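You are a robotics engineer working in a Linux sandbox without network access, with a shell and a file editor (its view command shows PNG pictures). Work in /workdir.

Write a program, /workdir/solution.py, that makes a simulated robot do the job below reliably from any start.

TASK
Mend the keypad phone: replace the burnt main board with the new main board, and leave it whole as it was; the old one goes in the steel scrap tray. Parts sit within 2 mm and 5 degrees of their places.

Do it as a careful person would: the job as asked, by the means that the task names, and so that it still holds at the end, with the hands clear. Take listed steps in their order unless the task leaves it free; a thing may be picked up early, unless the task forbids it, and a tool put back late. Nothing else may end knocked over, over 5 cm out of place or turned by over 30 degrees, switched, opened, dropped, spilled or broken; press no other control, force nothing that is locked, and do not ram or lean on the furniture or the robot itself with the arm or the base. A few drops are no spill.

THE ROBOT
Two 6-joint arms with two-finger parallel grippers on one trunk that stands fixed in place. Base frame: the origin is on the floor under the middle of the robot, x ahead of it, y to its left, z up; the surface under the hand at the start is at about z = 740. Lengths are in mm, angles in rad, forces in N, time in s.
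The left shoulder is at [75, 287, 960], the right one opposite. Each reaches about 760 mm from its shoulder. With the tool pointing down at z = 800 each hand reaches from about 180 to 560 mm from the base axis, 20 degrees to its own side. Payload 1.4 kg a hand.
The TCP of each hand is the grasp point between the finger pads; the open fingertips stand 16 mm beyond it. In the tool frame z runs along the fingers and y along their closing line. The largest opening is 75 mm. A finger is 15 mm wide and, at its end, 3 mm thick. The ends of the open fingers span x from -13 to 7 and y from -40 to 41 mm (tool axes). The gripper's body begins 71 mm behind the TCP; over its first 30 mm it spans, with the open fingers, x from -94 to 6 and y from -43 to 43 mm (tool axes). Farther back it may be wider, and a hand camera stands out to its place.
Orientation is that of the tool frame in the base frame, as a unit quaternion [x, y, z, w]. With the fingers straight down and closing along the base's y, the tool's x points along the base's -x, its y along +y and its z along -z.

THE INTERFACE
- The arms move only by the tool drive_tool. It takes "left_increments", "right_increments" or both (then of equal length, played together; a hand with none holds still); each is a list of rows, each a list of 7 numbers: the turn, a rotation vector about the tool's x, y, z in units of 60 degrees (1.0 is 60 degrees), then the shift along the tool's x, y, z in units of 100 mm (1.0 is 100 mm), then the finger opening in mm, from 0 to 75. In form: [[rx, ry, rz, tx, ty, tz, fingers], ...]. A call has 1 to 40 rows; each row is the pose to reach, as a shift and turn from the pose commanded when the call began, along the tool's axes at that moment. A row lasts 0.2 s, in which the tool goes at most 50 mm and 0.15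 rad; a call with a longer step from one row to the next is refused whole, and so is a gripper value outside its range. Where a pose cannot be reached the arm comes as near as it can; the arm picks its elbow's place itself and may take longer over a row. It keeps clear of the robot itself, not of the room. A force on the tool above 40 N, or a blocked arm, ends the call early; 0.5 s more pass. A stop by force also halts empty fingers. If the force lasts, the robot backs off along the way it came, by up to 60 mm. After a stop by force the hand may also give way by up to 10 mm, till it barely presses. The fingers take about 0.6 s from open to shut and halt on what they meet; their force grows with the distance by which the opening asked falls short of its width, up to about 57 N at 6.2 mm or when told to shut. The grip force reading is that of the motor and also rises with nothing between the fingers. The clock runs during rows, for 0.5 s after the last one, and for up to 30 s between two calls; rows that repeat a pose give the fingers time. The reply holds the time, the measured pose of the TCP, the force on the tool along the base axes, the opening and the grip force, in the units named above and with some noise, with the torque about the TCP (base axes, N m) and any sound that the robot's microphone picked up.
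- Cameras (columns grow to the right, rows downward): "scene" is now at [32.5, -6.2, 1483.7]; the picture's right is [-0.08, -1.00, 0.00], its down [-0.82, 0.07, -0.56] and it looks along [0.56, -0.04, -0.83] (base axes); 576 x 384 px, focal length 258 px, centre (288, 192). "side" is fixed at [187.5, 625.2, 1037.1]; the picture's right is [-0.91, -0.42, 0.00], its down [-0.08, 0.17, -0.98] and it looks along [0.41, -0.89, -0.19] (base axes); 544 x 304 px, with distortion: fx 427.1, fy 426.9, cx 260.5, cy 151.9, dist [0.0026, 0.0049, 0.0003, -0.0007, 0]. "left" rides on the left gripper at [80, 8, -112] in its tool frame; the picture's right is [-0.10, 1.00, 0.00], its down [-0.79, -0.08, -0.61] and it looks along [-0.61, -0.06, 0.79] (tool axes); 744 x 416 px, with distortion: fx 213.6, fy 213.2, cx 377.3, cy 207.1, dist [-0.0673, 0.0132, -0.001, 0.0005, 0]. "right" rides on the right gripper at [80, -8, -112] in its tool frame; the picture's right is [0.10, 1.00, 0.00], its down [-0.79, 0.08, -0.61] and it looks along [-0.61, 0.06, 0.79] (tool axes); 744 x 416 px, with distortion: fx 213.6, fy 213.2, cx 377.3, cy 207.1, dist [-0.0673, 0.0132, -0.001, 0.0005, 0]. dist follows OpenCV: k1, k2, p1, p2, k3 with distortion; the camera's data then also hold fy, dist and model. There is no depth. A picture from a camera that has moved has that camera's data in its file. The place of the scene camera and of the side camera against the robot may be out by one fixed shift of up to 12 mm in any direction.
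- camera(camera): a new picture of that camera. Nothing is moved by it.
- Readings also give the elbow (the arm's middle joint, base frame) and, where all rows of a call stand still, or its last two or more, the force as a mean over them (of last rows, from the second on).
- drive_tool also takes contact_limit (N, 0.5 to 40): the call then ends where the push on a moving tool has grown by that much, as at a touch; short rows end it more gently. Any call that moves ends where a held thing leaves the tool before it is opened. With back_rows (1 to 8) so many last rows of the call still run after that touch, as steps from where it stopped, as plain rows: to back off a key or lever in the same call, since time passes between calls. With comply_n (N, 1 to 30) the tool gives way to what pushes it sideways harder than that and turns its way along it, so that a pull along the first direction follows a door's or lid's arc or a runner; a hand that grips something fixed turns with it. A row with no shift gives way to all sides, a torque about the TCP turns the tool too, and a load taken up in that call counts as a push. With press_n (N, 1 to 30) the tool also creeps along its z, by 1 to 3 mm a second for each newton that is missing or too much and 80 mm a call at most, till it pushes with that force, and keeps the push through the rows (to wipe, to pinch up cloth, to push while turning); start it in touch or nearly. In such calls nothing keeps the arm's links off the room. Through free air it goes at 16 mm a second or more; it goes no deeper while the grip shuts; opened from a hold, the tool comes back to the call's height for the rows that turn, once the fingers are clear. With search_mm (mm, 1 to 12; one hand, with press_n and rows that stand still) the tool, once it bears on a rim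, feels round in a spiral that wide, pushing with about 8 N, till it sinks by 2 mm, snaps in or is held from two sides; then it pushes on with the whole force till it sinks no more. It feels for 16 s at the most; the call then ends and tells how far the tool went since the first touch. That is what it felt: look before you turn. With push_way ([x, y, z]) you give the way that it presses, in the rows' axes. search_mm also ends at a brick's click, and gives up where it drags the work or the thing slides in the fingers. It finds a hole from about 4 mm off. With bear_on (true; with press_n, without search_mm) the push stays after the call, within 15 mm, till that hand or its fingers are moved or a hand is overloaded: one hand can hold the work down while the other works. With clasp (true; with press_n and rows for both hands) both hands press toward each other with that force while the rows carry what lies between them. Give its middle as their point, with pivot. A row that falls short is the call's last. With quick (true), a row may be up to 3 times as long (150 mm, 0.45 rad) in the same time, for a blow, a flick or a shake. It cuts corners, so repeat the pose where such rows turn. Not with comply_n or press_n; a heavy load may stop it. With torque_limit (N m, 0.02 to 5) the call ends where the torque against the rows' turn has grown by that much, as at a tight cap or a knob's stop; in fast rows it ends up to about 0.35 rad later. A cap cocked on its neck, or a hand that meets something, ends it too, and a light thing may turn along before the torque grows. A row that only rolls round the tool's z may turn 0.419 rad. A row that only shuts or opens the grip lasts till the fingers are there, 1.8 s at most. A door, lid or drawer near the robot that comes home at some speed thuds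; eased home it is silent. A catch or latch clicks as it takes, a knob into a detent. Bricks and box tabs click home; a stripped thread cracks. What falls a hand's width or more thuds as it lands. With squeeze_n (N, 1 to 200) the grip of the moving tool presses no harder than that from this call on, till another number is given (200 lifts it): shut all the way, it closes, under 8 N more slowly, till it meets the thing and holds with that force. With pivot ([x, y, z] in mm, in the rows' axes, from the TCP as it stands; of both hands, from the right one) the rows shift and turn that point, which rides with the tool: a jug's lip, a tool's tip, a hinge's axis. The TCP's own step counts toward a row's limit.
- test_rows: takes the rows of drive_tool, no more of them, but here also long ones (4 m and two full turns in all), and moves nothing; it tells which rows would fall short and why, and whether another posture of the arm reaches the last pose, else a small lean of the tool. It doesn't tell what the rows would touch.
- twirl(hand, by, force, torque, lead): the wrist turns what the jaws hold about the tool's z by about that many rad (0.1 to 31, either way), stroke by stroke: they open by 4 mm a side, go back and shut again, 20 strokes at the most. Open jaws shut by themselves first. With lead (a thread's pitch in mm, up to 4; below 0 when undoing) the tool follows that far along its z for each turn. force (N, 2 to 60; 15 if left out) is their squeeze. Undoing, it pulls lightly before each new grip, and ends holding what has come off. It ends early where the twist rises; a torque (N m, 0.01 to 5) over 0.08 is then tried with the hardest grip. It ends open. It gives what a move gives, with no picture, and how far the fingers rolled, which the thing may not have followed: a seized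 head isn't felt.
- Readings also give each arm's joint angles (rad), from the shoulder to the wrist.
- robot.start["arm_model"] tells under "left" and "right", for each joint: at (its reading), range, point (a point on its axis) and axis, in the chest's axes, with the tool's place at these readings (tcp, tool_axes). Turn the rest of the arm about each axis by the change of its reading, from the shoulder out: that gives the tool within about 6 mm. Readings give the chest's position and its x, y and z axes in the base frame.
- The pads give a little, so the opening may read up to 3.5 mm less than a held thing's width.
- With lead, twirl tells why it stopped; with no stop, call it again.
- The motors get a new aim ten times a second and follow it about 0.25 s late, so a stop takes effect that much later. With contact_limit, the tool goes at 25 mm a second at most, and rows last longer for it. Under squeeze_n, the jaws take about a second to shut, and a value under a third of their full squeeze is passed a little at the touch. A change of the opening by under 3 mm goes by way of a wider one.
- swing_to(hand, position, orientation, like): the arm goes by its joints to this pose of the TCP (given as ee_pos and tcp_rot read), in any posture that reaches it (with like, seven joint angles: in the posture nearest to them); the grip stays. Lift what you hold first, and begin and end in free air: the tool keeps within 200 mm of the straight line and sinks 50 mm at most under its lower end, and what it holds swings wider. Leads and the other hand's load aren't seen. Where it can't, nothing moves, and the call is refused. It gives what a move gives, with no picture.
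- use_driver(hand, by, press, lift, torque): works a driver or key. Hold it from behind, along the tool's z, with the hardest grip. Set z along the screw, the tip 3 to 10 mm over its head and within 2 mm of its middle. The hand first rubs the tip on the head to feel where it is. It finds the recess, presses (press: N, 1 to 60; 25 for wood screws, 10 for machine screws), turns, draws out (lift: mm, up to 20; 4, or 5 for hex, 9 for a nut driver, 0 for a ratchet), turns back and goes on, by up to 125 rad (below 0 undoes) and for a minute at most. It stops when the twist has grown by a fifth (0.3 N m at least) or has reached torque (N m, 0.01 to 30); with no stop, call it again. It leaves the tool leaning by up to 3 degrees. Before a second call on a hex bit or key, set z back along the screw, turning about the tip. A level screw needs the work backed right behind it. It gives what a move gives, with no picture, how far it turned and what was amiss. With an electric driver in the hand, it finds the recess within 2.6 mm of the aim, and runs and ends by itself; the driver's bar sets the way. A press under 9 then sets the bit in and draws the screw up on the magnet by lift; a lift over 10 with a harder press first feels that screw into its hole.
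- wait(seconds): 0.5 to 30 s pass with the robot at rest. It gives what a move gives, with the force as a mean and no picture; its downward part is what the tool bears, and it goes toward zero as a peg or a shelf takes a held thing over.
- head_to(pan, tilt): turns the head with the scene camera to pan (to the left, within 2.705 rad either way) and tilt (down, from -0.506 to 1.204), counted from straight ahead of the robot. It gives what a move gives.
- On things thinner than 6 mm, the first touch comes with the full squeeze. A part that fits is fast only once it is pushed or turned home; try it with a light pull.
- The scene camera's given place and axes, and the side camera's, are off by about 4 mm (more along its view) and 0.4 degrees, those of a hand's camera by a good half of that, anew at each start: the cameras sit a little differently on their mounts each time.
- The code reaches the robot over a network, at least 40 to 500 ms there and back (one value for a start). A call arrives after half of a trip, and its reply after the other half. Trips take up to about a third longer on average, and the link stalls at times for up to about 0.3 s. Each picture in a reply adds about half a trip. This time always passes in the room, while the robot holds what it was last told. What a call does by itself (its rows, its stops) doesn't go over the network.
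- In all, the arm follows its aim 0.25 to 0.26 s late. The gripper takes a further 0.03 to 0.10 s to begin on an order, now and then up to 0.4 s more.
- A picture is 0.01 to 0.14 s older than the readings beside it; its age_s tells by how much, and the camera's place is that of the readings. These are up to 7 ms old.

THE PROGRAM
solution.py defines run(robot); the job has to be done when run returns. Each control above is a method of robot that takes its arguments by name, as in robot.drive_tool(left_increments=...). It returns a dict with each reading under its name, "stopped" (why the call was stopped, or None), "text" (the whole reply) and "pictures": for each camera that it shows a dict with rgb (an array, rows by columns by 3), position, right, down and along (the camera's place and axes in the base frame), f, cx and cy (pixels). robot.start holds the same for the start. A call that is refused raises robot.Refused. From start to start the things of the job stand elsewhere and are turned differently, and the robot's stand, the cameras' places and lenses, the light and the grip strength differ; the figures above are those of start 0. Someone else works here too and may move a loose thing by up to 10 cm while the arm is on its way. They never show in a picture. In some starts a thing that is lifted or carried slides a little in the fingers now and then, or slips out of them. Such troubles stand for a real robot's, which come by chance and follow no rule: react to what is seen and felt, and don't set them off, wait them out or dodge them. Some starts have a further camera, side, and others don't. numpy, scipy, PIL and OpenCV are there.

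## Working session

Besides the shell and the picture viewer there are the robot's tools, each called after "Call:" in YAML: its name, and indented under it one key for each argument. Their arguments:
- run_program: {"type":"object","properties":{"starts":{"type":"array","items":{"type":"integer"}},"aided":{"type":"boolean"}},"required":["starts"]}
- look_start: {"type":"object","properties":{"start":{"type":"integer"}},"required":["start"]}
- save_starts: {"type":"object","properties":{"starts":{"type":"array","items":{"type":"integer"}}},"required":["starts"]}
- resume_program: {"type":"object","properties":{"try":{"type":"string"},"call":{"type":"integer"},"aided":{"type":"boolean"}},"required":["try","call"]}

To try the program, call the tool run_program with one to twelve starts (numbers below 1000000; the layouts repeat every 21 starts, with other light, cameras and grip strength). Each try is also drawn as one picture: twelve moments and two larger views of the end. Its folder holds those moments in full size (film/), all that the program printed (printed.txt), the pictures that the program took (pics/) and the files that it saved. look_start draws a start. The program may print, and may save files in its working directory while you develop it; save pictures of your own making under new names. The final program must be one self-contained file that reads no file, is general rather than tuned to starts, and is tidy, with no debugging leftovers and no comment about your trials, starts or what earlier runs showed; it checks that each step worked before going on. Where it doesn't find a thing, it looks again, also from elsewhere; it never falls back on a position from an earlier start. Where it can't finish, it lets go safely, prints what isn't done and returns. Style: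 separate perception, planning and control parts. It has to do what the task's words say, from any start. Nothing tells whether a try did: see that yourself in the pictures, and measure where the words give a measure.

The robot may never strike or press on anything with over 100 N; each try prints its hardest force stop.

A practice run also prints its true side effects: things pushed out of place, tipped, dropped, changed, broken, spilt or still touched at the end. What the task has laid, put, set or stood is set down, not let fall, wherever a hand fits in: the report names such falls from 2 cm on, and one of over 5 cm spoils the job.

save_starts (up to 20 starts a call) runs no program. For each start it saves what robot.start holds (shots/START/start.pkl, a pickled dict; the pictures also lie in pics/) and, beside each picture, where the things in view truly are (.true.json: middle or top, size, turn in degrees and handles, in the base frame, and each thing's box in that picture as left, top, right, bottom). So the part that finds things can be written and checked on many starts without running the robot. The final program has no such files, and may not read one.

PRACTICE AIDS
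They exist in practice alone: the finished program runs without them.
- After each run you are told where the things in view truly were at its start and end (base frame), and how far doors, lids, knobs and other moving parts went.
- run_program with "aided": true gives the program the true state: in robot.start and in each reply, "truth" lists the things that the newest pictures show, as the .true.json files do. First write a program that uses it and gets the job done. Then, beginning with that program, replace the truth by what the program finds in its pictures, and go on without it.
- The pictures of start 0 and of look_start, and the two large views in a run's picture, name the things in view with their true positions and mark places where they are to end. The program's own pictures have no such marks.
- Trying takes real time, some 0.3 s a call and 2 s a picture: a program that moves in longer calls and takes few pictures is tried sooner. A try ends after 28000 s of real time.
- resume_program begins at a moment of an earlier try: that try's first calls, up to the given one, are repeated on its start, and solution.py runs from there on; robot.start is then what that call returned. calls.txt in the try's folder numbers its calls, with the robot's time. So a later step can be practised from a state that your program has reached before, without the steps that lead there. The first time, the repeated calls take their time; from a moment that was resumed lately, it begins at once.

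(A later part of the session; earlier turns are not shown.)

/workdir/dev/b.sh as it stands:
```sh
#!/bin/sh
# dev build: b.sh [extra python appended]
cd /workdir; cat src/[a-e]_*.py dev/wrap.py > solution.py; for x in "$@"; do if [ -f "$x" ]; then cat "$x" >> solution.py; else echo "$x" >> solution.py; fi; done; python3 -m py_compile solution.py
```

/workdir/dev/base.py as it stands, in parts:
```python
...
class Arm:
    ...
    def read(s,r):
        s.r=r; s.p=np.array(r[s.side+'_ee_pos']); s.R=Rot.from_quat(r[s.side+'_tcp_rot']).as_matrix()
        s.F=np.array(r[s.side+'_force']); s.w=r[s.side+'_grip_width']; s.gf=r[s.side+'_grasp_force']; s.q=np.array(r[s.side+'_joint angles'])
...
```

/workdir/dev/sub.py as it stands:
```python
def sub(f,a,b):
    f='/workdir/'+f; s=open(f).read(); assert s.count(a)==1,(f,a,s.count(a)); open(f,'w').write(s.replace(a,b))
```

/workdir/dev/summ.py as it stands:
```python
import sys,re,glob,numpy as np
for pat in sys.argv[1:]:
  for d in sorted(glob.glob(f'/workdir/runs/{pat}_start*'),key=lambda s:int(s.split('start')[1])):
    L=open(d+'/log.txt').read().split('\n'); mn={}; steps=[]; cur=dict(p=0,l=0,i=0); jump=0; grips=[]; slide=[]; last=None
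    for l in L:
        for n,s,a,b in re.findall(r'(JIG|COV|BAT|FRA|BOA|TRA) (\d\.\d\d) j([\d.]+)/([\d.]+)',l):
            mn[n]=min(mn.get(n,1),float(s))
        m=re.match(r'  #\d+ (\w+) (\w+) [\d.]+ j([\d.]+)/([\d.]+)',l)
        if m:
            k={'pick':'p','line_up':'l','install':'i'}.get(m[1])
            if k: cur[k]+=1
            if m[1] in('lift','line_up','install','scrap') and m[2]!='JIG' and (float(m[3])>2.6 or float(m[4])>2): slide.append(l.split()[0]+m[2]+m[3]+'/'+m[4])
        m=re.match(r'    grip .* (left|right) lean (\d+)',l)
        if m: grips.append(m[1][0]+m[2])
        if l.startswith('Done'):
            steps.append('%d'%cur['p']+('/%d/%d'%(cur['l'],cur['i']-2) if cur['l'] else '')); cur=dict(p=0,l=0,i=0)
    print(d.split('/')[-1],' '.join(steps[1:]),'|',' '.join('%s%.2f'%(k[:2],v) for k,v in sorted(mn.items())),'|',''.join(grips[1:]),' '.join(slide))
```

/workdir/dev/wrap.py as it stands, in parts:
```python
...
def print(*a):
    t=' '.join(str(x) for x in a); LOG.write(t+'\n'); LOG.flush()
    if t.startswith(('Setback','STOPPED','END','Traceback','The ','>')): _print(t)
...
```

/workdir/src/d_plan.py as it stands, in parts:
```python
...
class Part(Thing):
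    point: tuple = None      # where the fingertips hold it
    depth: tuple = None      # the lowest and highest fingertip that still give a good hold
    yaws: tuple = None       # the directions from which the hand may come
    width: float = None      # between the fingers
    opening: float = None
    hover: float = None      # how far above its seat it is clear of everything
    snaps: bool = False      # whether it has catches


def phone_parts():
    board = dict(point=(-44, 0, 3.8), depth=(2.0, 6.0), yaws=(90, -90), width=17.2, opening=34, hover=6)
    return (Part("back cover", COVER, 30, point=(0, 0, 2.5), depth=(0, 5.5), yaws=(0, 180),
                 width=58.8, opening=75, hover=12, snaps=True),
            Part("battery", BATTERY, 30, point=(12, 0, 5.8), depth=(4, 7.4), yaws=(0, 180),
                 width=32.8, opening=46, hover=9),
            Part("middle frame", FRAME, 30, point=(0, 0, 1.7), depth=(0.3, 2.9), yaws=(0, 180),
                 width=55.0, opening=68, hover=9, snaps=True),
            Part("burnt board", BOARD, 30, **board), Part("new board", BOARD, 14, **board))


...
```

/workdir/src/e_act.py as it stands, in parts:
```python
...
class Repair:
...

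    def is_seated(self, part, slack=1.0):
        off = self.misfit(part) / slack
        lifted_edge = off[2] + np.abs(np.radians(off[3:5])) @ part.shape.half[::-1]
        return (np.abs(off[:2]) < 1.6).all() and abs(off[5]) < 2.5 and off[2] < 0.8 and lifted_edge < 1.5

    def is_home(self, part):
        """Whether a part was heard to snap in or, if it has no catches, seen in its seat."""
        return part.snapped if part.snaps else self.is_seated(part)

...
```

Call:
run_program:
  starts: [33,34,35,36,37,38,39,40,42,43,44,45]
  aided: true

```text
start 33: the program ran to its end; ended at 372 s after 155 calls; force stops 0; side effects: none; picture: runs/027_start33/film.png
truly, at the start (base frame, mm): new main board middle [609.0, 240.0, 758.0], turned -96.0 degrees; front shell middle [507.0, 65.0, 769.0], turned -90.0 degrees; red back cover middle [507.0, 65.0, 776.0], turned -90.0 degrees; scrap top [512.0, -130.0, 746.0], turned -90.0 degrees; steel scrap tray middle [512.0, -130.0, 751.0], turned -90.0 degrees; parts stand middle [625.0, -105.0, 748.0], turned -90.0 degrees; parts stand middle [609.0, 240.0, 748.0], turned -96.0 degrees; blue main board middle [538.0, 427.0, 755.0], turned -90.0 degrees
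truly, at the end (base frame, mm): new main board middle [507.0, 65.0, 775.0], turned -90.0 degrees; front shell middle [507.0, 65.0, 769.0], turned -90.0 degrees; red back cover middle [507.0, 65.0, 776.0], turned -90.0 degrees; burnt main board middle [519.0, -135.0, 750.0], turned -91.0 degrees; scrap top [512.0, -130.0, 746.0], turned -90.0 degrees; steel scrap tray middle [512.0, -130.0, 751.0], turned -90.0 degrees; blue main board middle [538.0, 427.0, 755.0], turned -90.0 degrees
END t 371.3 calls 155 pics 51 real 583 cpu 50

start 34: the program ran to its end; ended at 368 s after 164 calls; force stops 0; side effects: none; picture: runs/027_start34/film.png
truly, at the start (base frame, mm): new main board middle [576.0, 193.0, 758.0], turned -94.0 degrees; front shell middle [507.0, 15.0, 769.0], turned -90.0 degrees; red back cover middle [507.0, 15.0, 776.0], turned -90.0 degrees; scrap top [512.0, -180.0, 746.0], turned -90.0 degrees; steel scrap tray middle [512.0, -180.0, 751.0], turned -90.0 degrees; parts stand middle [576.0, 193.0, 748.0], turned -94.0 degrees; blue main board middle [538.0, 377.0, 755.0], turned -90.0 degrees; parts stand middle [625.0, -155.0, 748.0], turned -90.0 degrees; black phone battery middle [538.0, 459.0, 757.0], turned -90.0 degrees; white speaker cover middle [612.0, 389.0, 752.0], turned -90.0 degrees; parts stand middle [610.0, 425.0, 748.0], turned -90.0 degrees; grey board cover middle [612.0, 455.0, 753.0], turned -90.0 degrees
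truly, at the end (base frame, mm): new main board middle [507.0, 15.0, 775.0], turned -90.0 degrees; front shell middle [507.0, 15.0, 769.0], turned -90.0 degrees; red back cover middle [507.0, 15.0, 776.0], turned -90.0 degrees; burnt main board middle [518.0, -181.0, 750.0], turned -91.0 degrees; scrap top [512.0, -180.0, 746.0], turned -90.0 degrees; blue main board middle [538.0, 377.0, 755.0], turned -90.0 degrees; steel scrap tray middle [512.0, -180.0, 751.0], turned -90.0 degrees; black phone battery middle [538.0, 459.0, 757.0], turned -90.0 degrees; parts stand middle [576.0, 193.0, 748.0], turned -94.0 degrees
Setback: the middle frame is not seen where it should be.
END t 367.9 calls 164 pics 53 real 602 cpu 69

start 35: the program ran to its end; ended at 400 s after 179 calls; force stops 0; side effects: none; picture: runs/027_start35/film.png
truly, at the start (base frame, mm): new main board middle [573.0, 294.0, 758.0], turned -111.0 degrees; front shell middle [507.0, 65.0, 769.0], turned -90.0 degrees; red back cover middle [507.0, 65.0, 776.0], turned -90.0 degrees; scrap top [512.0, -130.0, 746.0], turned -90.0 degrees; parts stand middle [573.0, 294.0, 748.0], turned -111.0 degrees; steel scrap tray middle [512.0, -130.0, 751.0], turned -90.0 degrees; blue main board middle [538.0, 427.0, 755.0], turned -90.0 degrees; white speaker cover middle [612.0, 439.0, 752.0], turned -90.0 degrees; black phone battery middle [538.0, 509.0, 757.0], turned -90.0 degrees; parts stand middle [625.0, -105.0, 748.0], turned -90.0 degrees; parts stand middle [610.0, 475.0, 748.0], turned -90.0 degrees
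truly, at the end (base frame, mm): new main board middle [507.0, 65.0, 775.0], turned -90.0 degrees; front shell middle [507.0, 65.0, 769.0], turned -90.0 degrees; red back cover middle [507.0, 65.0, 776.0], turned -90.0 degrees; burnt main board middle [518.0, -132.0, 750.0], turned -90.0 degrees; scrap top [512.0, -130.0, 746.0], turned -90.0 degrees; steel scrap tray middle [512.0, -130.0, 751.0], turned -90.0 degrees; blue main board middle [538.0, 427.0, 755.0], turned -90.0 degrees; parts stand middle [573.0, 294.0, 748.0], turned -111.0 degrees
END t 400.2 calls 179 pics 61 real 690 cpu 64

start 36: the program ran to its end; ended at 334 s after 152 calls; force stops 0; side effects: none; picture: runs/027_start36/film.png
truly, at the start (base frame, mm): new main board middle [565.0, 240.0, 758.0], turned -129.0 degrees; front shell middle [507.0, 15.0, 769.0], turned -90.0 degrees; red back cover middle [507.0, 15.0, 776.0], turned -90.0 degrees; scrap top [512.0, -180.0, 746.0], turned -90.0 degrees; steel scrap tray middle [512.0, -180.0, 751.0], turned -90.0 degrees; parts stand middle [565.0, 240.0, 748.0], turned -129.0 degrees; parts stand middle [625.0, -155.0, 748.0], turned -90.0 degrees; blue main board middle [538.0, 377.0, 755.0], turned -90.0 degrees
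truly, at the end (base frame, mm): new main board middle [507.0, 15.0, 775.0], turned -90.0 degrees; front shell middle [507.0, 15.0, 769.0], turned -90.0 degrees; red back cover middle [507.0, 15.0, 776.0], turned -90.0 degrees; burnt main board middle [517.0, -179.0, 750.0], turned -91.0 degrees; scrap top [512.0, -180.0, 746.0], turned -90.0 degrees; steel scrap tray middle [512.0, -180.0, 751.0], turned -90.0 degrees; blue main board middle [538.0, 377.0, 755.0], turned -90.0 degrees; parts stand middle [565.0, 240.0, 748.0], turned -129.0 degrees; black phone battery middle [538.0, 459.0, 757.0], turned -90.0 degrees
END t 334.4 calls 152 pics 51 real 571 cpu 59

start 37: the program ran to its end; ended at 339 s after 156 calls; force stops 0; side effects: none; picture: runs/027_start37/film.png
truly, at the start (base frame, mm): new main board middle [558.0, 173.0, 758.0], turned -121.0 degrees; front shell middle [507.0, 15.0, 769.0], turned -90.0 degrees; red back cover middle [507.0, 15.0, 776.0], turned -90.0 degrees; scrap top [512.0, -180.0, 746.0], turned -90.0 degrees; steel scrap tray middle [512.0, -180.0, 751.0], turned -90.0 degrees; parts stand middle [558.0, 173.0, 748.0], turned -121.0 degrees; parts stand middle [625.0, -155.0, 748.0], turned -90.0 degrees; blue main board middle [538.0, 377.0, 755.0], turned -90.0 degrees
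truly, at the end (base frame, mm): new main board middle [507.0, 15.0, 775.0], turned -90.0 degrees; front shell middle [507.0, 15.0, 769.0], turned -90.0 degrees; red back cover middle [507.0, 15.0, 776.0], turned -90.0 degrees; burnt main board middle [519.0, -177.0, 750.0], turned -91.0 degrees; scrap top [512.0, -180.0, 746.0], turned -90.0 degrees; steel scrap tray middle [512.0, -180.0, 751.0], turned -90.0 degrees; blue main board middle [538.0, 377.0, 755.0], turned -90.0 degrees; black phone battery middle [538.0, 459.0, 757.0], turned -90.0 degrees; parts stand middle [558.0, 173.0, 748.0], turned -121.0 degrees
END t 339.4 calls 156 pics 51 real 562 cpu 59

start 38: the program ran to its end; ended at 326 s after 158 calls; force stops 0; side effects: none; picture: runs/027_start38/film.png
truly, at the start (base frame, mm): new main board middle [549.0, 209.0, 758.0], turned -117.0 degrees; front shell middle [507.0, 15.0, 769.0], turned -90.0 degrees; red back cover middle [507.0, 15.0, 776.0], turned -90.0 degrees; scrap top [512.0, -180.0, 746.0], turned -90.0 degrees; steel scrap tray middle [512.0, -180.0, 751.0], turned -90.0 degrees; parts stand middle [549.0, 209.0, 748.0], turned -117.0 degrees; parts stand middle [625.0, -155.0, 748.0], turned -90.0 degrees; blue main board middle [538.0, 377.0, 755.0], turned -90.0 degrees
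truly, at the end (base frame, mm): new main board middle [507.0, 15.0, 775.0], turned -90.0 degrees; front shell middle [507.0, 15.0, 769.0], turned -90.0 degrees; red back cover middle [507.0, 15.0, 776.0], turned -90.0 degrees; burnt main board middle [519.0, -179.0, 750.0], turned -91.0 degrees; scrap top [512.0, -180.0, 746.0], turned -90.0 degrees; steel scrap tray middle [512.0, -180.0, 751.0], turned -90.0 degrees; blue main board middle [538.0, 377.0, 755.0], turned -90.0 degrees; parts stand middle [549.0, 209.0, 748.0], turned -117.0 degrees; black phone battery middle [538.0, 459.0, 757.0], turned -90.0 degrees
END t 326.2 calls 158 pics 51 real 550 cpu 55

start 39: the program ran to its end; ended at 337 s after 152 calls; force stops 0; side effects: none; picture: runs/027_start39/film.png
truly, at the start (base frame, mm): new main board middle [573.0, 219.0, 758.0], turned -100.0 degrees; front shell middle [507.0, 65.0, 769.0], turned -90.0 degrees; red back cover middle [507.0, 65.0, 776.0], turned -90.0 degrees; scrap top [512.0, -130.0, 746.0], turned -90.0 degrees; steel scrap tray middle [512.0, -130.0, 751.0], turned -90.0 degrees; parts stand middle [625.0, -105.0, 748.0], turned -90.0 degrees; parts stand middle [573.0, 219.0, 748.0], turned -100.0 degrees; blue main board middle [538.0, 427.0, 755.0], turned -90.0 degrees
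truly, at the end (base frame, mm): new main board middle [507.0, 65.0, 775.0], turned -90.0 degrees; front shell middle [507.0, 65.0, 769.0], turned -90.0 degrees; red back cover middle [507.0, 65.0, 776.0], turned -90.0 degrees; burnt main board middle [515.0, -133.0, 750.0], turned -91.0 degrees; scrap top [512.0, -130.0, 746.0], turned -90.0 degrees; steel scrap tray middle [512.0, -130.0, 751.0], turned -90.0 degrees; blue main board middle [538.0, 427.0, 755.0], turned -90.0 degrees; parts stand middle [573.0, 219.0, 748.0], turned -100.0 degrees
END t 336.9 calls 152 pics 49 real 535 cpu 50

start 40: the program ran to its end; ended at 315 s after 149 calls; force stops 0; side effects: none; picture: runs/027_start40/film.png
truly, at the start (base frame, mm): new main board middle [480.0, 255.0, 758.0], turned -124.0 degrees; front shell middle [507.0, 65.0, 769.0], turned -90.0 degrees; red back cover middle [507.0, 65.0, 776.0], turned -90.0 degrees; scrap top [512.0, -130.0, 746.0], turned -90.0 degrees; steel scrap tray middle [512.0, -130.0, 751.0], turned -90.0 degrees; parts stand middle [480.0, 255.0, 748.0], turned -124.0 degrees; parts stand middle [625.0, -105.0, 748.0], turned -90.0 degrees; blue main board middle [538.0, 427.0, 755.0], turned -90.0 degrees
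truly, at the end (base frame, mm): new main board middle [507.0, 65.0, 775.0], turned -90.0 degrees; front shell middle [507.0, 65.0, 769.0], turned -90.0 degrees; red back cover middle [507.0, 65.0, 776.0], turned -90.0 degrees; burnt main board middle [520.0, -141.0, 750.0], turned -90.0 degrees; scrap top [512.0, -130.0, 746.0], turned -90.0 degrees; parts stand middle [480.0, 255.0, 748.0], turned -124.0 degrees; steel scrap tray middle [512.0, -130.0, 751.0], turned -90.0 degrees; blue main board middle [538.0, 427.0, 755.0], turned -90.0 degrees; black phone battery middle [538.0, 509.0, 757.0], turned -90.0 degrees
END t 314.8 calls 149 pics 49 real 551 cpu 55

start 42: the program ran to its end; ended at 627 s after 281 calls; force stops 0; side effects: none; picture: runs/027_start42/film.png
truly, at the start (base frame, mm): new main board middle [559.0, 146.0, 758.0], turned -93.0 degrees; front shell middle [507.0, -85.0, 769.0], turned -90.0 degrees; red back cover middle [507.0, -85.0, 776.0], turned -90.0 degrees; scrap top [512.0, -280.0, 746.0], turned -90.0 degrees; steel scrap tray middle [512.0, -280.0, 751.0], turned -90.0 degrees; parts stand middle [559.0, 146.0, 748.0], turned -93.0 degrees; blue main board middle [538.0, 277.0, 755.0], turned -90.0 degrees; parts stand middle [625.0, -255.0, 748.0], turned -90.0 degrees
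truly, at the end (base frame, mm): new main board middle [507.0, -85.0, 775.0], turned -90.0 degrees; blue phone battery middle [507.0, -97.0, 777.0], turned -90.0 degrees; front shell middle [507.0, -85.0, 769.0], turned -90.0 degrees; red back cover middle [507.0, -85.0, 776.0], turned -90.0 degrees; burnt main board middle [514.0, -281.0, 750.0], turned -90.0 degrees; scrap top [512.0, -280.0, 746.0], turned -90.0 degrees; steel scrap tray middle [512.0, -280.0, 751.0], turned -90.0 degrees; blue main board middle [538.0, 277.0, 755.0], turned -90.0 degrees; black phone battery middle [538.0, 359.0, 757.0], turned -90.0 degrees
Setback: the battery does not go into its seat.
Setback: the battery is not in its seat.
END t 627.4 calls 281 pics 99 real 975 cpu 75

start 43: the program ran to its end; ended at 344 s after 158 calls; force stops 0; side effects: none; picture: runs/027_start43/film.png
truly, at the start (base frame, mm): new main board middle [485.0, 201.0, 758.0], turned -113.0 degrees; front shell middle [507.0, 15.0, 769.0], turned -90.0 degrees; red back cover middle [507.0, 15.0, 776.0], turned -90.0 degrees; scrap top [512.0, -180.0, 746.0], turned -90.0 degrees; parts stand middle [485.0, 201.0, 748.0], turned -113.0 degrees; steel scrap tray middle [512.0, -180.0, 751.0], turned -90.0 degrees; parts stand middle [625.0, -155.0, 748.0], turned -90.0 degrees; blue main board middle [538.0, 377.0, 755.0], turned -90.0 degrees; black phone battery middle [538.0, 459.0, 757.0], turned -90.0 degrees; white speaker cover middle [612.0, 389.0, 752.0], turned -90.0 degrees
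truly, at the end (base frame, mm): new main board middle [507.0, 15.0, 775.0], turned -90.0 degrees; front shell middle [507.0, 15.0, 769.0], turned -90.0 degrees; red back cover middle [507.0, 15.0, 776.0], turned -90.0 degrees; burnt main board middle [515.0, -182.0, 750.0], turned -90.0 degrees; scrap top [512.0, -180.0, 746.0], turned -90.0 degrees; parts stand middle [485.0, 201.0, 748.0], turned -113.0 degrees; steel scrap tray middle [512.0, -180.0, 751.0], turned -90.0 degrees; blue main board middle [538.0, 377.0, 755.0], turned -90.0 degrees; black phone battery middle [538.0, 459.0, 757.0], turned -90.0 degrees
END t 344.3 calls 158 pics 50 real 560 cpu 56

start 44: the program ran to its end; ended at 389 s after 166 calls; force stops 0; side effects: none; picture: runs/027_start44/film.png
truly, at the start (base frame, mm): new main board middle [471.0, 182.0, 758.0], turned -117.0 degrees; front shell middle [507.0, 15.0, 769.0], turned -90.0 degrees; red back cover middle [507.0, 15.0, 776.0], turned -90.0 degrees; scrap top [512.0, -180.0, 746.0], turned -90.0 degrees; steel scrap tray middle [512.0, -180.0, 751.0], turned -90.0 degrees; parts stand middle [471.0, 182.0, 748.0], turned -117.0 degrees; parts stand middle [625.0, -155.0, 748.0], turned -90.0 degrees; blue main board middle [538.0, 377.0, 755.0], turned -90.0 degrees; black phone battery middle [538.0, 459.0, 757.0], turned -90.0 degrees; white speaker cover middle [612.0, 389.0, 752.0], turned -90.0 degrees
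truly, at the end (base frame, mm): new main board middle [507.0, 15.0, 775.0], turned -90.0 degrees; front shell middle [507.0, 15.0, 769.0], turned -90.0 degrees; red back cover middle [507.0, 15.0, 776.0], turned -90.0 degrees; burnt main board middle [519.0, -178.0, 750.0], turned -91.0 degrees; scrap top [512.0, -180.0, 746.0], turned -90.0 degrees; parts stand middle [471.0, 182.0, 748.0], turned -117.0 degrees; steel scrap tray middle [512.0, -180.0, 751.0], turned -90.0 degrees; blue main board middle [538.0, 377.0, 755.0], turned -90.0 degrees; black phone battery middle [538.0, 459.0, 757.0], turned -90.0 degrees
END t 389.0 calls 166 pics 54 real 630 cpu 60

start 45: the program ran to its end; ended at 360 s after 156 calls; force stops 0; side effects: none; picture: runs/027_start45/film.png
truly, at the start (base frame, mm): new main board middle [498.0, 275.0, 758.0], turned -115.0 degrees; front shell middle [507.0, 65.0, 769.0], turned -90.0 degrees; red back cover middle [507.0, 65.0, 776.0], turned -90.0 degrees; scrap top [512.0, -130.0, 746.0], turned -90.0 degrees; parts stand middle [498.0, 275.0, 748.0], turned -115.0 degrees; steel scrap tray middle [512.0, -130.0, 751.0], turned -90.0 degrees; parts stand middle [625.0, -105.0, 748.0], turned -90.0 degrees; blue main board middle [538.0, 427.0, 755.0], turned -90.0 degrees; white speaker cover middle [612.0, 439.0, 752.0], turned -90.0 degrees; black phone battery middle [538.0, 509.0, 757.0], turned -90.0 degrees; parts stand middle [610.0, 475.0, 748.0], turned -90.0 degrees
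truly, at the end (base frame, mm): new main board middle [507.0, 65.0, 775.0], turned -90.0 degrees; front shell middle [507.0, 65.0, 769.0], turned -90.0 degrees; red back cover middle [507.0, 65.0, 776.0], turned -90.0 degrees; burnt main board middle [517.0, -130.0, 750.0], turned -91.0 degrees; scrap top [512.0, -130.0, 746.0], turned -90.0 degrees; parts stand middle [498.0, 275.0, 748.0], turned -115.0 degrees; steel scrap tray middle [512.0, -130.0, 751.0], turned -90.0 degrees; blue main board middle [538.0, 427.0, 755.0], turned -90.0 degrees; black phone battery middle [538.0, 509.0, 757.0], turned -90.0 degrees
END t 360.2 calls 156 pics 51 real 590 cpu 51
```

```bash
cd /workdir && python3 dev/summ.py 027; awk '/Done: fit the middle/,0' runs/027_start42/log.txt | cut -c1-175 | head -90
```

```text
027_start33 1 1 1 1 1/2/2 1/1/1 1/1/1 1/2/2 | BA0.96 BO0.58 CO0.97 FR0.66 JI0.73 TR0.62 | l20l25l20l40l25l20l25l20 #62TRA5.8/0.8
027_start34 1 1 1 1 1/1/1 1/1/1 1/1/2 1/2/1 | BA0.84 BO0.58 CO0.88 FR0.09 JI0.58 TR0.61 | l30l30l30r35l20l30l30l30l30 #80BOA2.8/0.5
027_start35 1 1 1 1 1/1/1 1/6/6 1/3/2 1/2/1 | BA0.93 BO0.57 CO0.97 FR0.70 JI0.75 TR0.59 | l15l20l15l35l20l15l20l15 
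027_start36 1 2 1 1 1/1/1 1/2/1 1/1/1 1/2/1 | BA0.87 BO0.59 CO0.98 FR0.68 JI0.67 TR0.67 | l25l30l25r35l20l25l30l25 
027_start37 1 1 1 1 1/2/1 1/2/1 1/2/1 1/1/1 | BA0.96 BO0.60 CO0.98 FR0.66 JI0.65 TR0.64 | l25l25l25r35l20l25l25l25 #79BOA2.9/1.7
027_start38 1 1 1 1 1/1/1 1/1/1 1/2/1 1/2/2 | BA0.92 BO0.53 CO0.98 FR0.69 JI0.71 TR0.59 | l25l30l25r35l15l25l30l25 
027_start39 1 1 1 1 1/1/1 1/1/1 1/1/1 1/2/2 | BA0.94 BO0.60 CO0.97 FR0.66 JI0.74 TR0.64 | l20l25l20l35l20l20l25l20 
027_start40 1 1 1 1 1/1/1 1/2/1 1/1/1 1/2/1 | BA0.90 BO0.52 CO0.96 FR0.65 JI0.60 TR0.61 | l25l25l20l40l15l20l25l25 #64TRA7.1/1.5 #72BOA2.8/1.4
027_start42 1 1 1 1 1/3/1 1/1/1 3/16/25 1/2/1 | BA0.81 BO0.66 CO0.91 FR0.88 JI0.82 TR0.69 | r15r15r15r20l30r15r15r15r15r15 
027_start43 1 1 1 1 1/1/1 2/1/1 1/1/1 1/2/1 | BA0.92 BO0.53 CO0.97 FR0.72 JI0.65 TR0.55 | l30l30l30r40l15l30l30l30 
027_start44 1 1 1 1 1/1/1 1/3/3 1/1/1 1/2/2 | BA0.95 BO0.55 CO0.97 FR0.70 JI0.68 TR0.59 | l30l30l30r35l15l30l30l30 
027_start45 1 1 1 1 1/2/2 1/2/1 1/1/1 1/2/1 | BA0.96 BO0.56 CO0.98 FR0.67 JI0.73 TR0.62 | l15l20l15l35l15l15l20l15 #138COV3.3/0.7
Done: fit the middle frame
    grip battery right lean 15 ease 0.95
  #116 inspect BAT 0.86 j0.6/0.2 at[ 405.8 -213.0 734.5] y-91 t1.0 tips[14.6 1.3 42.3 42.1] T[398, -226, 743] -90/0
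  #118 pick BAT 0.94 j1.3/0.1 at[ 405.9 -211.9 733.9] y-91 t0.9 tips[17.0 0.3 6.5 6.4] T[398, -226, 743] -90/0
  #121 lift BAT 0.93 j0.7/0.3 at[ 403.6 -212.6 757.3] y-91 t1.0 tips[17.4 -0.1 6.8 6.7] T[396, -226, 766] -90/1
  #124 install BAT 0.94 j0.3/0.4 JIG 1.00 j1.1/0.2 seat[ 1.1 -1.5 29.4 -0.1 0.1 0.2] tips[17.3 -0.1 6.6 6.5] T[506, -98, 806] -90/1
  #126 line_up BAT 0.94 j0.4/0.2 JIG 0.89 j0.5/0.3 seat[-0.2 -0.7 9.1 0.2 0.3 0.2] tips[17.0 -0.2 6.3 6.3] T[506, -96, 785] -90/0
  #128 install BAT 1.00 j0.1/0.3 JIG 0.91 j0.7/0.2 seat[ 1.0 0.2 0.9 -0.1 -0.4 0.2] tips[17.0 -0.2 6.3 6.3] T[507, -97, 777] -90/0
  #130 install BAT 1.00 j0.0/0.1 JIG 0.91 j1.0/0.1 seat[ 1.2 0.2 0.9 0.2 -0.4 0.0] tips[17.0 -0.2 6.3 6.2] T[507, -97, 777] -90/0
  #133 line_up BAT 0.94 j0.0/0.1 JIG 0.90 j1.6/0.2 seat[ 0.8 -0.8 6.5 -0.4 -0.2 -0.0] tips[17.0 -0.2 6.4 6.2] T[506, -97, 783] -90/1
  #135 install BAT 1.00 j0.1/0.2 JIG 0.89 j1.3/0.2 seat[ 0.7 0.1 0.9 0.1 -0.4 0.2] tips[17.0 -0.2 6.3 6.1] T[507, -97, 777] -90/0
  #137 install BAT 1.00 j0.1/0.1 JIG 0.91 j1.3/0.2 seat[ 0.9 0.3 0.8 0.1 -0.4 0.2] tips[17.0 -0.1 6.4 6.2] T[507, -97, 777] -90/0
  #140 line_up BAT 0.94 j0.3/0.3 JIG 0.89 j1.4/0.2 seat[-0.1 -0.1 9.1 0.1 0.1 0.1] tips[16.9 -0.2 6.2 6.1] T[507, -96, 785] -90/0
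  #142 install BAT 1.00 j0.2/0.3 JIG 0.91 j0.5/0.1 seat[ 0.8 0.3 1.0 -0.1 -0.5 0.1] tips[16.9 -0.2 6.3 6.1] T[507, -97, 777] -90/0
  #144 install BAT 1.00 j0.0/0.1 JIG 0.89 j0.8/0.1 seat[ 0.8 0.4 0.9 0.2 -0.5 0.2] tips[17.0 -0.2 6.3 6.2] T[507, -97, 777] -90/0
  #147 line_up BAT 0.94 j0.2/0.2 JIG 0.89 j1.2/0.1 seat[ 0.7 -0.2 8.8 0.1 0.3 0.1] tips[16.8 -0.2 6.2 6.0] T[507, -97, 785] -90/1
  #149 install BAT 1.00 j0.2/0.1 JIG 0.90 j0.4/0.1 seat[ 1.2 0.3 1.0 -0.0 -0.4 0.2] tips[17.0 -0.2 6.3 6.2] T[507, -97, 777] -90/0
  #151 install BAT 1.00 j0.1/0.1 JIG 0.90 j1.0/0.1 seat[ 1.1 0.4 0.9 0.1 -0.4 0.3] tips[17.0 -0.2 6.3 6.2] T[507, -97, 777] -90/0
  #155 line_up BAT 0.94 j0.1/0.0 JIG 0.89 j1.5/0.3 seat[ 1.8 -0.2 8.1 -0.5 -0.1 0.0] tips[16.9 -0.2 6.3 6.1] T[507, -98, 784] -90/1
  #157 line_up BAT 0.94 j0.1/0.0 JIG 0.89 j0.3/0.1 seat[ 0.6 0.5 7.5 -0.1 -0.4 0.2] tips[16.9 -0.2 6.2 6.1] T[507, -97, 783] -90/0
  #159 install BAT 1.00 j0.1/0.1 JIG 0.90 j0.4/0.1 seat[ 0.9 0.3 1.0 -0.3 -0.5 0.1] tips[16.9 -0.2 6.2 6.1] T[507, -97, 777] -90/1
  #161 install BAT 1.00 j0.1/0.1 JIG 0.90 j1.1/0.2 seat[ 0.8 0.3 0.9 -0.1 -0.5 0.3] tips[16.9 -0.2 6.3 6.1] T[507, -97, 777] -90/0
  #164 line_up BAT 0.94 j0.3/0.3 JIG 0.89 j1.6/0.2 seat[-0.1 -0.5 8.7 -0.1 0.2 -0.1] tips[16.8 -0.2 6.1 6.0] T[506, -96, 784] -90/1
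  #166 install BAT 0.90 j0.2/0.1 JIG 0.90 j0.8/0.1 seat[-1.0 1.1 5.3 -0.0 0.0 -0.2] tips[17.0 -0.2 6.2 6.1] T[508, -95, 781] -90/1
  #168 install BAT 0.83 j0.2/0.5 JIG 0.90 j1.1/0.1 seat[-1.4 0.6 4.9 -0.1 1.0 -0.1] tips[17.0 -0.2 6.2 6.1] T[508, -95, 781] -90/2
  #171 line_up BAT 0.93 j0.5/0.5 JIG 0.90 j2.0/0.2 seat[-0.1 -1.7 8.3 0.0 0.2 0.1] tips[16.7 -0.2 5.9 5.9] T[505, -96, 784] -90/1
  #173 install BAT 0.87 j0.3/0.1 JIG 0.88 j1.4/0.2 seat[-0.7 0.7 5.2 0.0 0.3 -0.2] tips[16.9 -0.2 6.0 6.0] T[508, -95, 781] -90/1
  #175 install BAT 0.81 j0.4/0.6 JIG 0.90 j0.7/0.2 seat[-0.9 0.6 5.1 -0.0 1.2 -0.1] tips[16.7 -0.2 5.8 5.8] T[508, -95, 780] -90/2
  #178 line_up BAT 0.92 j0.1/0.3 JIG 0.89 j1.6/0.2 seat[ 0.1 -1.6 6.0 -0.2 -0.2 0.3] tips[16.7 -0.2 5.8 5.8] T[505, -96, 782] -90/1
  #180 line_up BAT 0.94 j0.2/0.4 JIG 0.90 j0.7/0.1 seat[-0.3 0.6 10.4 -0.1 0.3 -0.1] tips[16.7 -0.2 5.7 5.8] T[508, -96, 786] -90/1
  #182 install BAT 0.86 j0.2/0.2 JIG 0.90 j0.8/0.1 seat[-0.7 0.8 5.5 0.0 0.1 -0.1] tips[16.8 -0.2 5.9 5.9] T[508, -95, 781] -90/1
  #184 install BAT 0.81 j0.3/0.5 JIG 0.90 j1.0/0.2 seat[-1.1 0.7 5.2 -0.1 1.1 -0.2] tips[16.8 -0.2 5.7 5.8] T[508, -95, 781] -90/2
  #187 line_up BAT 0.93 j0.1/0.2 JIG 0.90 j1.7/0.2 seat[ 0.8 0.1 7.7 -0.4 -0.2 -0.1] tips[16.7 -0.2 5.7 5.8] T[507, -97, 783] -90/1
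  #189 install BAT 1.00 j0.1/0.1 JIG 0.90 j0.9/0.0 seat[ 1.5 0.5 1.5 0.1 -0.4 -0.1] tips[16.8 -0.2 5.8 5.9] T[507, -97, 777] -90/0
  #191 install BAT 1.00 j0.1/0.1 JIG 0.90 j1.3/0.2 seat[ 1.3 0.3 1.3 0.1 -0.5 0.0] tips[16.9 -0.2 5.9 6.0] T[507, -97, 777] -90/0
  #194 line_up BAT 0.93 j0.1/0.1 JIG 0.89 j1.4/0.1 seat[-1.6 -1.1 8.7 -0.3 -0.1 -0.0] tips[16.9 -0.2 5.8 5.9] T[506, -94, 784] -90/1
  #196 install BAT 0.86 j0.2/0.1 JIG 0.90 j1.0/0.1 seat[-2.5 0.5 5.2 0.1 0.5 0.0] tips[17.0 -0.2 5.9 6.0] T[507, -94, 781] -90/1
  #199 line_up BAT 0.92 j0.1/0.1 JIG 0.90 j1.1/0.2 seat[ 0.8 -2.5 6.8 -0.2 -0.2 0.1] tips[16.9 -0.2 5.9 6.0] T[504, -97, 783] -90/1
  #201 line_up BAT 0.92 j0.2/0.2 JIG 0.89 j0.3/0.1 seat[ 0.2 -1.5 8.9 -0.1 0.0 0.2] tips[16.8 -0.2 5.7 5.9] T[506, -96, 785] -90/1
  #203 install BAT 1.00 j0.2/0.1 JIG 0.90 j1.0/0.2 seat[ 1.3 0.4 1.3 0.2 -0.5 0.1] tips[16.9 -0.2 5.9 6.1] T[507, -97, 777] -90/0
  #205 install BAT 1.00 j0.2/0.1 JIG 0.90 j0.9/0.2 seat[ 0.7 0.1 1.1 0.1 -0.5 0.3] tips[17.0 -0.2 6.0 6.2] T[507, -97, 777] -89/0
  #209 line_up BAT 0.93 j0.2/0.1 JIG 0.89 j1.7/0.1 seat[-0.5 -0.2 8.0 -0.2 0.0 0.0] tips[16.9 -0.2 5.8 6.0] T[507, -95, 784] -90/1
  #211 install BAT 1.00 j0.1/0.1 JIG 0.90 j0.8/0.1 seat[ 0.7 0.4 1.3 -0.2 -0.5 -0.0] tips[16.9 -0.2 5.9 6.1] T[507, -97, 777] -90/1
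  #213 install BAT 1.00 j0.1/0.1 JIG 0.90 j0.8/0.2 seat[ 0.8 0.4 1.1 0.1 -0.5 -0.1] tips[17.0 -0.2 6.0 6.1] T[507, -97, 777] -90/0
Setback: the battery does not go into its seat.
    search JIG 0.90 [515. -83. 770.] 88 t1 | 0.90 [515. -83. 770.] -91 t1 | 0.45 [ 557. -121.  770.] 178 t1
    search BATTERY 0.92 [ 405. -213.  735.] -89 t2 | 0.79 [ 406. -214.  735.] -95 t4 | 0.69 [ 405. -237.  736.] 90 t4
    search BATTERY 0.58 [ 385. -215.  764.] -89 t8 | 0.55 [ 388. -218.  759.] -100 t12 | 0.33 [ 384. -244.  763.] 90 t2
    grip battery right lean 15 ease 0.95
  #227 inspect BAT 0.85 j1.3/0.5 at[ 405.9 -212.5 734.8] y-90 t1.6 tips[15.2 -1.1 44.3 44.3] T[399, -226, 743] -90/0
  #229 pick BAT 0.95 j0.9/0.7 at[ 405.4 -212.7 734.1] y-90 t1.2 tips[14.8 0.6 7.0 7.4] T[399, -226, 743] -90/0
  #231 pick BAT 0.94 j0.2/0.3 at[ 405.6 -212.6 734.2] y-90 t1.1 tips[16.1 0.7 5.6 5.7] T[399, -226, 743] -90/0
  #234 lift BAT 0.93 j0.9/0.2 at[ 404.0 -213.7 757.9] y-90 t1.4 tips[16.1 -0.1 5.6 5.8] T[397, -226, 767] -90/1
  #237 install BAT 0.94 j0.4/0.3 JIG 0.99 j1.3/2.0 seat[ 1.0 1.0 30.9 -0.4 -1.4 -0.9] tips[15.9 -0.1 5.2 5.5] T[508, -98, 808] -91/1
  #240 line_up BAT 0.94 j0.4/0.2 JIG 0.89 j0.7/0.3 seat[ 0.5 -0.4 9.3 -0.2 0.2 0.1] tips[15.7 -0.2 4.9 5.3] T[507, -97, 785] -90/0
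  #242 install BAT 1.00 j0.1/0.3 JIG 0.89 j0.8/0.2 seat[ 0.8 0.4 0.8 -0.1 -0.3 -0.0] tips[15.6 -0.2 4.9 5.3] T[507, -97, 777] -90/0
  #246 install JIG 0.92 j1.4/0.2 BAT 1.00 j0.4/0.3 seat[ 0.8 0.1 1.0 0.0 -0.5 0.2] tips[17.3 -4.4 29.9 30.9] T[507, -97, 777] -90/0
Setback: the battery is not in its seat.
    search JIG 0.86 [515. -82. 770.] -90 t1 | 0.86 [515. -82. 770.] 89 t1 | 0.40 [ 554. -120.  776.] 179 t1
    search BATTERY 0.71 [536. -78. 745.] -89 t9 | 0.49 [536. -96. 743.] 90 t7 | 0.38 [540. -82. 739.] 91 t4
    search BATTERY 0.87 [517. -83. 769.] -89 t2 | 0.75 [517. -84. 769.] -94 t3 | 0.68 [ 517. -107.  768.] 89 t3
    grip battery right lean 15 ease 0.95
  #256 inspect JIG 0.92 j0.6/1.4 BAT 0.98 j2.5/1.6 seat[0.1 0.1 0.5 0.7 0.6 0.3] tips[14.9 2.0 39.7 40.0] T[507, -97, 777] -90/0
Done: fit the battery
    grip back cover right lean 15 ease 0.95
  #258 inspect COV 0.91 j1.7/0.5 at[395.3 -80.0 739.8] y-91 t0.7 tips[ 4.2 2.4 38.6 38.6] T[388, -85, 746] -90/0
  #260 pick COV 0.91 j0.4/0.3 at[395.4 -80.3 740.0] y-91 t0.5 tips[ 3.7 -0.2 1.4 1.7] T[388, -85, 746] -90/0
  #263 lift COV 0.95 j0.2/0.3 at[393.6 -82.1 764.8] y-91 t0.4 tips[ 3.4 -0.1 1.4 1.6] T[386, -86, 770] -90/1
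  #266 install COV 0.98 j0.2/0.1 JIG 0.89 j0.3/0.1 seat[ 1.2 0.3 28.3 0.2 -0.1 -0.2] tips[ 3.3 -0.1 1.3 1.4] T[507, -86, 804] -90/0
  #268 line_up COV 0.98 j0.0/0.2 JIG 0.98 j1.4/0.2 seat[ 2.0 0.3 12.7 -0.0 -0.1 -0.1] tips[ 3.3 -0.1 1.2 1.4] T[507, -87, 788] -90/0
  #270 line_up COV 0.98 j0.0/0.1 JIG 0.99 j0.3/0.1 seat[ 0.5 -0.6 10.1 -0.2 -0.1 -0.0] tips[ 3.3 -0.1 1.1 1.4] T[506, -85, 785] -90/1
   #271 t612 ['heard: snap']
  #272 install COV 0.99 j0.1/0.3 JIG 1.00 j0.7/0.2 seat[-0.0 0.1 0.0 0.3 -0.3 0.2] tips[ 3.4 -0.2 1.1 1.6] T[507, -85, 776] -90/0
  #276 install JIG 0.99 j1.5/0.2 COV 0.99 j0.1/0.2 seat[0.0 0.0 0.0 0.0 0.0 0.0] tips[ 4.9 -2.9 26.2 26.8] T[507, -85, 776] -90/0
Done: fit the back cover
END t 627.4 calls 281 pics 99 real 975 cpu 75
```

```bash
cd /workdir && cat > dev/seatstat.py <<'E'
import re,glob,sys,numpy as np
rows={'BOA':[], 'BAT':[]}
for pat in sys.argv[1:]:
  for d in sorted(glob.glob(f'runs/{pat}_start*')):
    for l in open(d+'/log.txt'):
        m=re.match(r'  #(\d+) install (.*) seat\[(.*?)\] tips\[(.*?)\] T\[(.*?)\] (-?\d+)/(\d+)',l)
        if not m: continue
        for k in rows:
            if k in m[2]:
                o=np.array(m[3].split(),float); T=[int(v) for v in m[5].split(',')]
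                if o[2]<10:
                    half=(25,57) if k=='BOA' else (17,39)
                    rows[k].append((d[5:],m[1],m[2][:3]=='JIG',o,o[2]+np.abs(np.radians(o[3:5]))@half,T[2],int(m[7])))
for k,z0 in(('BOA',775),('BAT',777)):
    R=rows[k]
    for free in(False,True):
        S=[r for r in R if r[5]==z0 and r[2]==free]
        z=np.array([r[3][2] for r in S]); e=np.array([r[4] for r in S]); xy=np.array([np.abs(r[3][:2]) for r in S])
        print(k,'let go' if free else 'held',len(S),'z',np.percentile(z,[0,10,50,90,100]).round(1),'edge',np.percentile(e,[0,10,50,90,100]).round(1),'xy max',xy.max(0))
    for r in R:
        if (r[5]!=z0 or r[4]>1.2) and 'start42' not in r[0]: print('  ',r[0],r[1],r[2],r[3],'%.1f'%r[4],r[5],r[6])
E
python3 dev/seatstat.py 024 025 027
```

```text
BOA held 26 z [-0.3 -0.3 -0.1  0.2  0.2] edge [-0.3 -0.2  0.1  0.5  0.6] xy max [0.5 0.8]
BOA let go 29 z [-0.6 -0.5 -0.4 -0.2 -0.1] edge [-0.5 -0.4 -0.2  0.1  0.3] xy max [0.3 0.7]
   024_start15 96 False [ 0.9  1.1  2.4  0.3  0.2 -0.3] 2.7 777 0
   024_start15 98 False [-0.1  2.8  2.2  0.7  0.   0.3] 2.5 777 0
   024_start9 86 False [ 0.2  0.6 -0.3 -0.1  0.  -0. ] -0.3 774 0
   025_start19 122 False [ 0.4  0.7 -0.4 -0.1 -0.  -0.1] -0.4 774 0
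   025_start5 120 False [-1.2  0.9  1.8  0.3  0.4  0.1] 2.3 777 0
   025_start5 122 False [ 0.2  0.3 -0.4  0.2  0.1  0.1] -0.2 774 0
   027_start33 81 False [-0.7  2.2  2.1  0.2 -0.1  0.1] 2.3 777 0
   027_start45 81 False [ 3.2  0.2  1.2 -0.6 -1.1 -0.1] 2.6 776 1
BAT held 44 z [-0.1  0.1  0.6  1.1  1.5] edge [0.  0.2 0.7 1.5 1.8] xy max [1.5 0.5]
BAT let go 26 z [-0.1  0.   0.3  0.6  1. ] edge [-0.1  0.1  0.5  0.8  1.3] xy max [1.2 0.2]
   024_start10 138 False [ 2.1  0.5  4.2  0.3 -0.4 -0. ] 4.6 781 1
   025_start5 185 False [ 0.9  2.2  4.5  0.5  0.  -0.3] 4.6 781 0
   027_start35 145 False [ 0.1  2.5  4.6  0.7  0.1 -0.2] 4.9 781 0
```

```bash
cd /workdir && cat > tmp/ed.py <<'E'
exec(open('dev/sub.py').read())
A='src/e_act.py'; P='src/d_plan.py'
sub(P,'''    snaps: bool = False      # whether it has catches
''','''    snaps: bool = False      # whether it has catches
    slack: float = 1.0       # the deeper its seat, the less exactly it has to be seen there
''')
sub(P,'''width=32.8, opening=46, hover=9),''','''width=32.8, opening=46, hover=9, slack=2.0),''')
sub(A,'''part.snapped if part.snaps else self.is_seated(part)''','''part.snapped if part.snaps else self.is_seated(part, part.slack)''')
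sub(A,'def is_seated(self, part, slack=1.0):','def is_seated(self, part, slack):')
E
python3 tmp/ed.py; awk '/Done: fit the new/,/Done: fit the middle/' runs/027_start35/log.txt | cut -c1-175; grep -B2 -A8 "Setback" runs/027_start34/log.txt | cut -c1-175; grep "park FRA" runs/027_start34/log.txt
```

```text
Done: fit the new board
    grip middle frame left lean 15 ease 0.95
  #85 inspect FRA 0.86 j0.7/0.2 at[390.1 252.6 737.8] y-90 t0.9 tips[-2.5 2.7 37.8 37.7] T[389, 242, 744] -90/0
  #87 pick FRA 0.88 j1.4/0.2 at[389.2 251.5 737.9] y-90 t0.9 tips[-4.0 0.7 0.6 0.7] T[389, 242, 744] -90/0
  #90 lift FRA 0.80 j0.8/0.5 at[387.5 251.6 761.7] y-90 t0.4 tips[-4.1 -0.2 0.5 0.9] T[387, 243, 769] -90/0
  #93 install FRA 0.87 j0.1/0.1 JIG 0.84 j0.8/0.1 seat[-2.3 1.1 28.8 0.2 -0.3 0.2] tips[-4.0 -0.1 0.5 0.9] T[508, 67, 803] -90/0
  #98 line_up FRA 0.77 j0.4/0.4 JIG 0.86 j1.3/0.1 seat[ 0.4 1.7 10.1 0.4 -0.0 -0.1] tips[-4.3 -0.2 0.9 1.0] T[509, 65, 785] -90/1
  #100 line_up FRA 0.77 j0.2/0.2 JIG 0.92 j0.6/0.2 seat[-0.5 -0.6 7.8 -0.1 -0.1 -0.1] tips[-4.4 -0.2 1.1 1.1] T[506, 66, 782] -90/1
  #102 install FRA 0.81 j0.1/0.1 JIG 0.88 j1.0/0.2 seat[-0.1 1.0 4.4 0.5 0.3 0.1] tips[-4.3 -0.2 1.0 0.9] T[508, 65, 779] -90/1
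  #104 install FRA 0.81 j0.1/0.3 JIG 0.87 j0.9/0.1 seat[-0.3 1.0 3.9 0.4 0.8 -0.1] tips[-4.4 -0.2 1.0 1.0] T[508, 65, 779] -90/2
  #107 line_up FRA 0.78 j0.1/0.2 JIG 0.92 j1.5/0.4 seat[-0.2 -1.4 7.7 -0.6 0.1 -0.0] tips[-4.3 -0.2 0.9 1.0] T[506, 65, 782] -90/1
  #109 line_up FRA 0.76 j0.0/0.1 JIG 0.92 j1.3/0.1 seat[-0.5 -0.3 7.2 -0.2 0.4 0.1] tips[-4.3 -0.2 1.0 1.0] T[507, 65, 782] -90/1
  #111 install FRA 0.76 j0.1/0.2 JIG 0.88 j1.5/0.3 seat[0.6 1.4 4.5 0.7 0.6 0.1] tips[-4.2 -0.2 0.9 1.0] T[508, 64, 779] -90/1
  #113 install FRA 0.75 j0.1/0.3 JIG 0.88 j1.0/0.2 seat[ 0.2 1.2 4.3 0.5 0.8 -0.0] tips[-4.1 -0.2 0.8 0.9] T[508, 65, 779] -90/1
  #117 line_up FRA 0.77 j0.3/0.1 JIG 0.92 j2.0/0.3 seat[-1.3 -0.3 5.8 -0.4 0.1 -0.1] tips[-4.3 -0.1 1.0 1.1] T[507, 66, 781] -90/1
  #119 line_up FRA 0.75 j0.2/0.1 JIG 0.92 j0.5/0.0 seat[ 1.1 -0.8 8.3 -0.2 0.2 -0.1] tips[-4.5 -0.1 1.2 1.2] T[506, 64, 783] -90/1
  #121 install FRA 0.73 j0.1/0.1 JIG 0.77 j0.5/0.7 seat[ 0.7 0.2 0.8 0.7 0.3 -0.1] tips[-4.4 -0.2 1.1 1.1] T[507, 65, 776] -90/1
   #122 t282 ['heard: snap']
  #123 install FRA 0.74 j0.8/1.0 JIG 0.78 j1.8/0.3 seat[-0.3 -0.0 0.3 0.5 0.2 0.0] tips[-3.9 -0.2 0.5 0.5] T[507, 65, 775] -90/0
  #127 install JIG 0.84 j2.6/0.5 FRA 0.71 j0.2/0.2 seat[0.0 0.0 0.0 0.0 0.0 0.0] tips[-5.9 -3.7 24.6 24.2] T[507, 65, 775] -90/0
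Done: fit the middle frame
    grip middle frame left lean 30 ease 0.89
  #93 inspect FRA 0.09 j10.9/3.9 at[ 395.5 -147.4 739.5] y-89 t1.5 tips[-3.6 2.8 39.6 39.9] T[316, -116, 744] -86/0
Setback: the middle frame is not seen where it should be.
    search JIG 0.83 [514.  14. 770.] 90 t1 | 0.83 [514.  14. 770.] -89 t1 | 0.72 [518.   7. 763.] -87 t3
    search FRAME 0.79 [ 326. -111.  743.] -85 t2 | 0.55 [ 328. -134.  742.] 95 t3 | 0.50 [ 325. -111.  744.] 95 t3
    search FRAME 0.79 [ 325. -111.  743.] -84 t2 | 0.52 [ 324. -132.  750.] 95 t7 | 0.47 [ 320. -112.  756.] 94 t7
    grip middle frame left lean 30 ease 0.89
  #103 inspect FRA 0.79 j4.5/1.1 at[ 325.1 -114.7 740.6] y-85 t1.4 tips[-6.9 0.7 41.4 42.4] T[316, -116, 744] -86/0
  #105 pick FRA 0.75 j2.4/0.6 at[ 324.4 -117.0 740.6] y-85 t1.4 tips[-4.9 1.9 1.9 2.5] T[316, -116, 744] -86/0
  #108 lift FRA 0.61 j1.6/0.3 at[ 324.6 -115.3 762.8] y-86 t2.0 tips[-5.2 0.1 2.1 2.8] T[316, -114, 766] -86/1
  #111 install FRA 0.66 j0.2/0.3 JIG 0.58 j3.4/1.3 seat[-3.0 0.6 28.3 1.4 0.3 0.6] tips[-5.0 0.1 2.0 2.6] T[507, 18, 803] -89/2
  #50 park FRA 0.80 j1.3/1.7 at[ 395.5 -147.4 739.5] y-89 t1.5 tips[-3.6 -0.1 29.7 28.2] T[387, -150, 744] -90/0
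```

```bash
cd /workdir; dev/b.sh "SNAP=False"; python3 -c "
import numpy as np
r=np.random.default_rng(1); print([int(21*r.integers(50,47000)+l) for l in (0,0,12,2,6,7,13,15,16,17,9,14)])"
```

```text
[467586, 505680, 745617, 938156, 35412, 143185, 812440, 936384, 246787, 308507, 857859, 418439]
```

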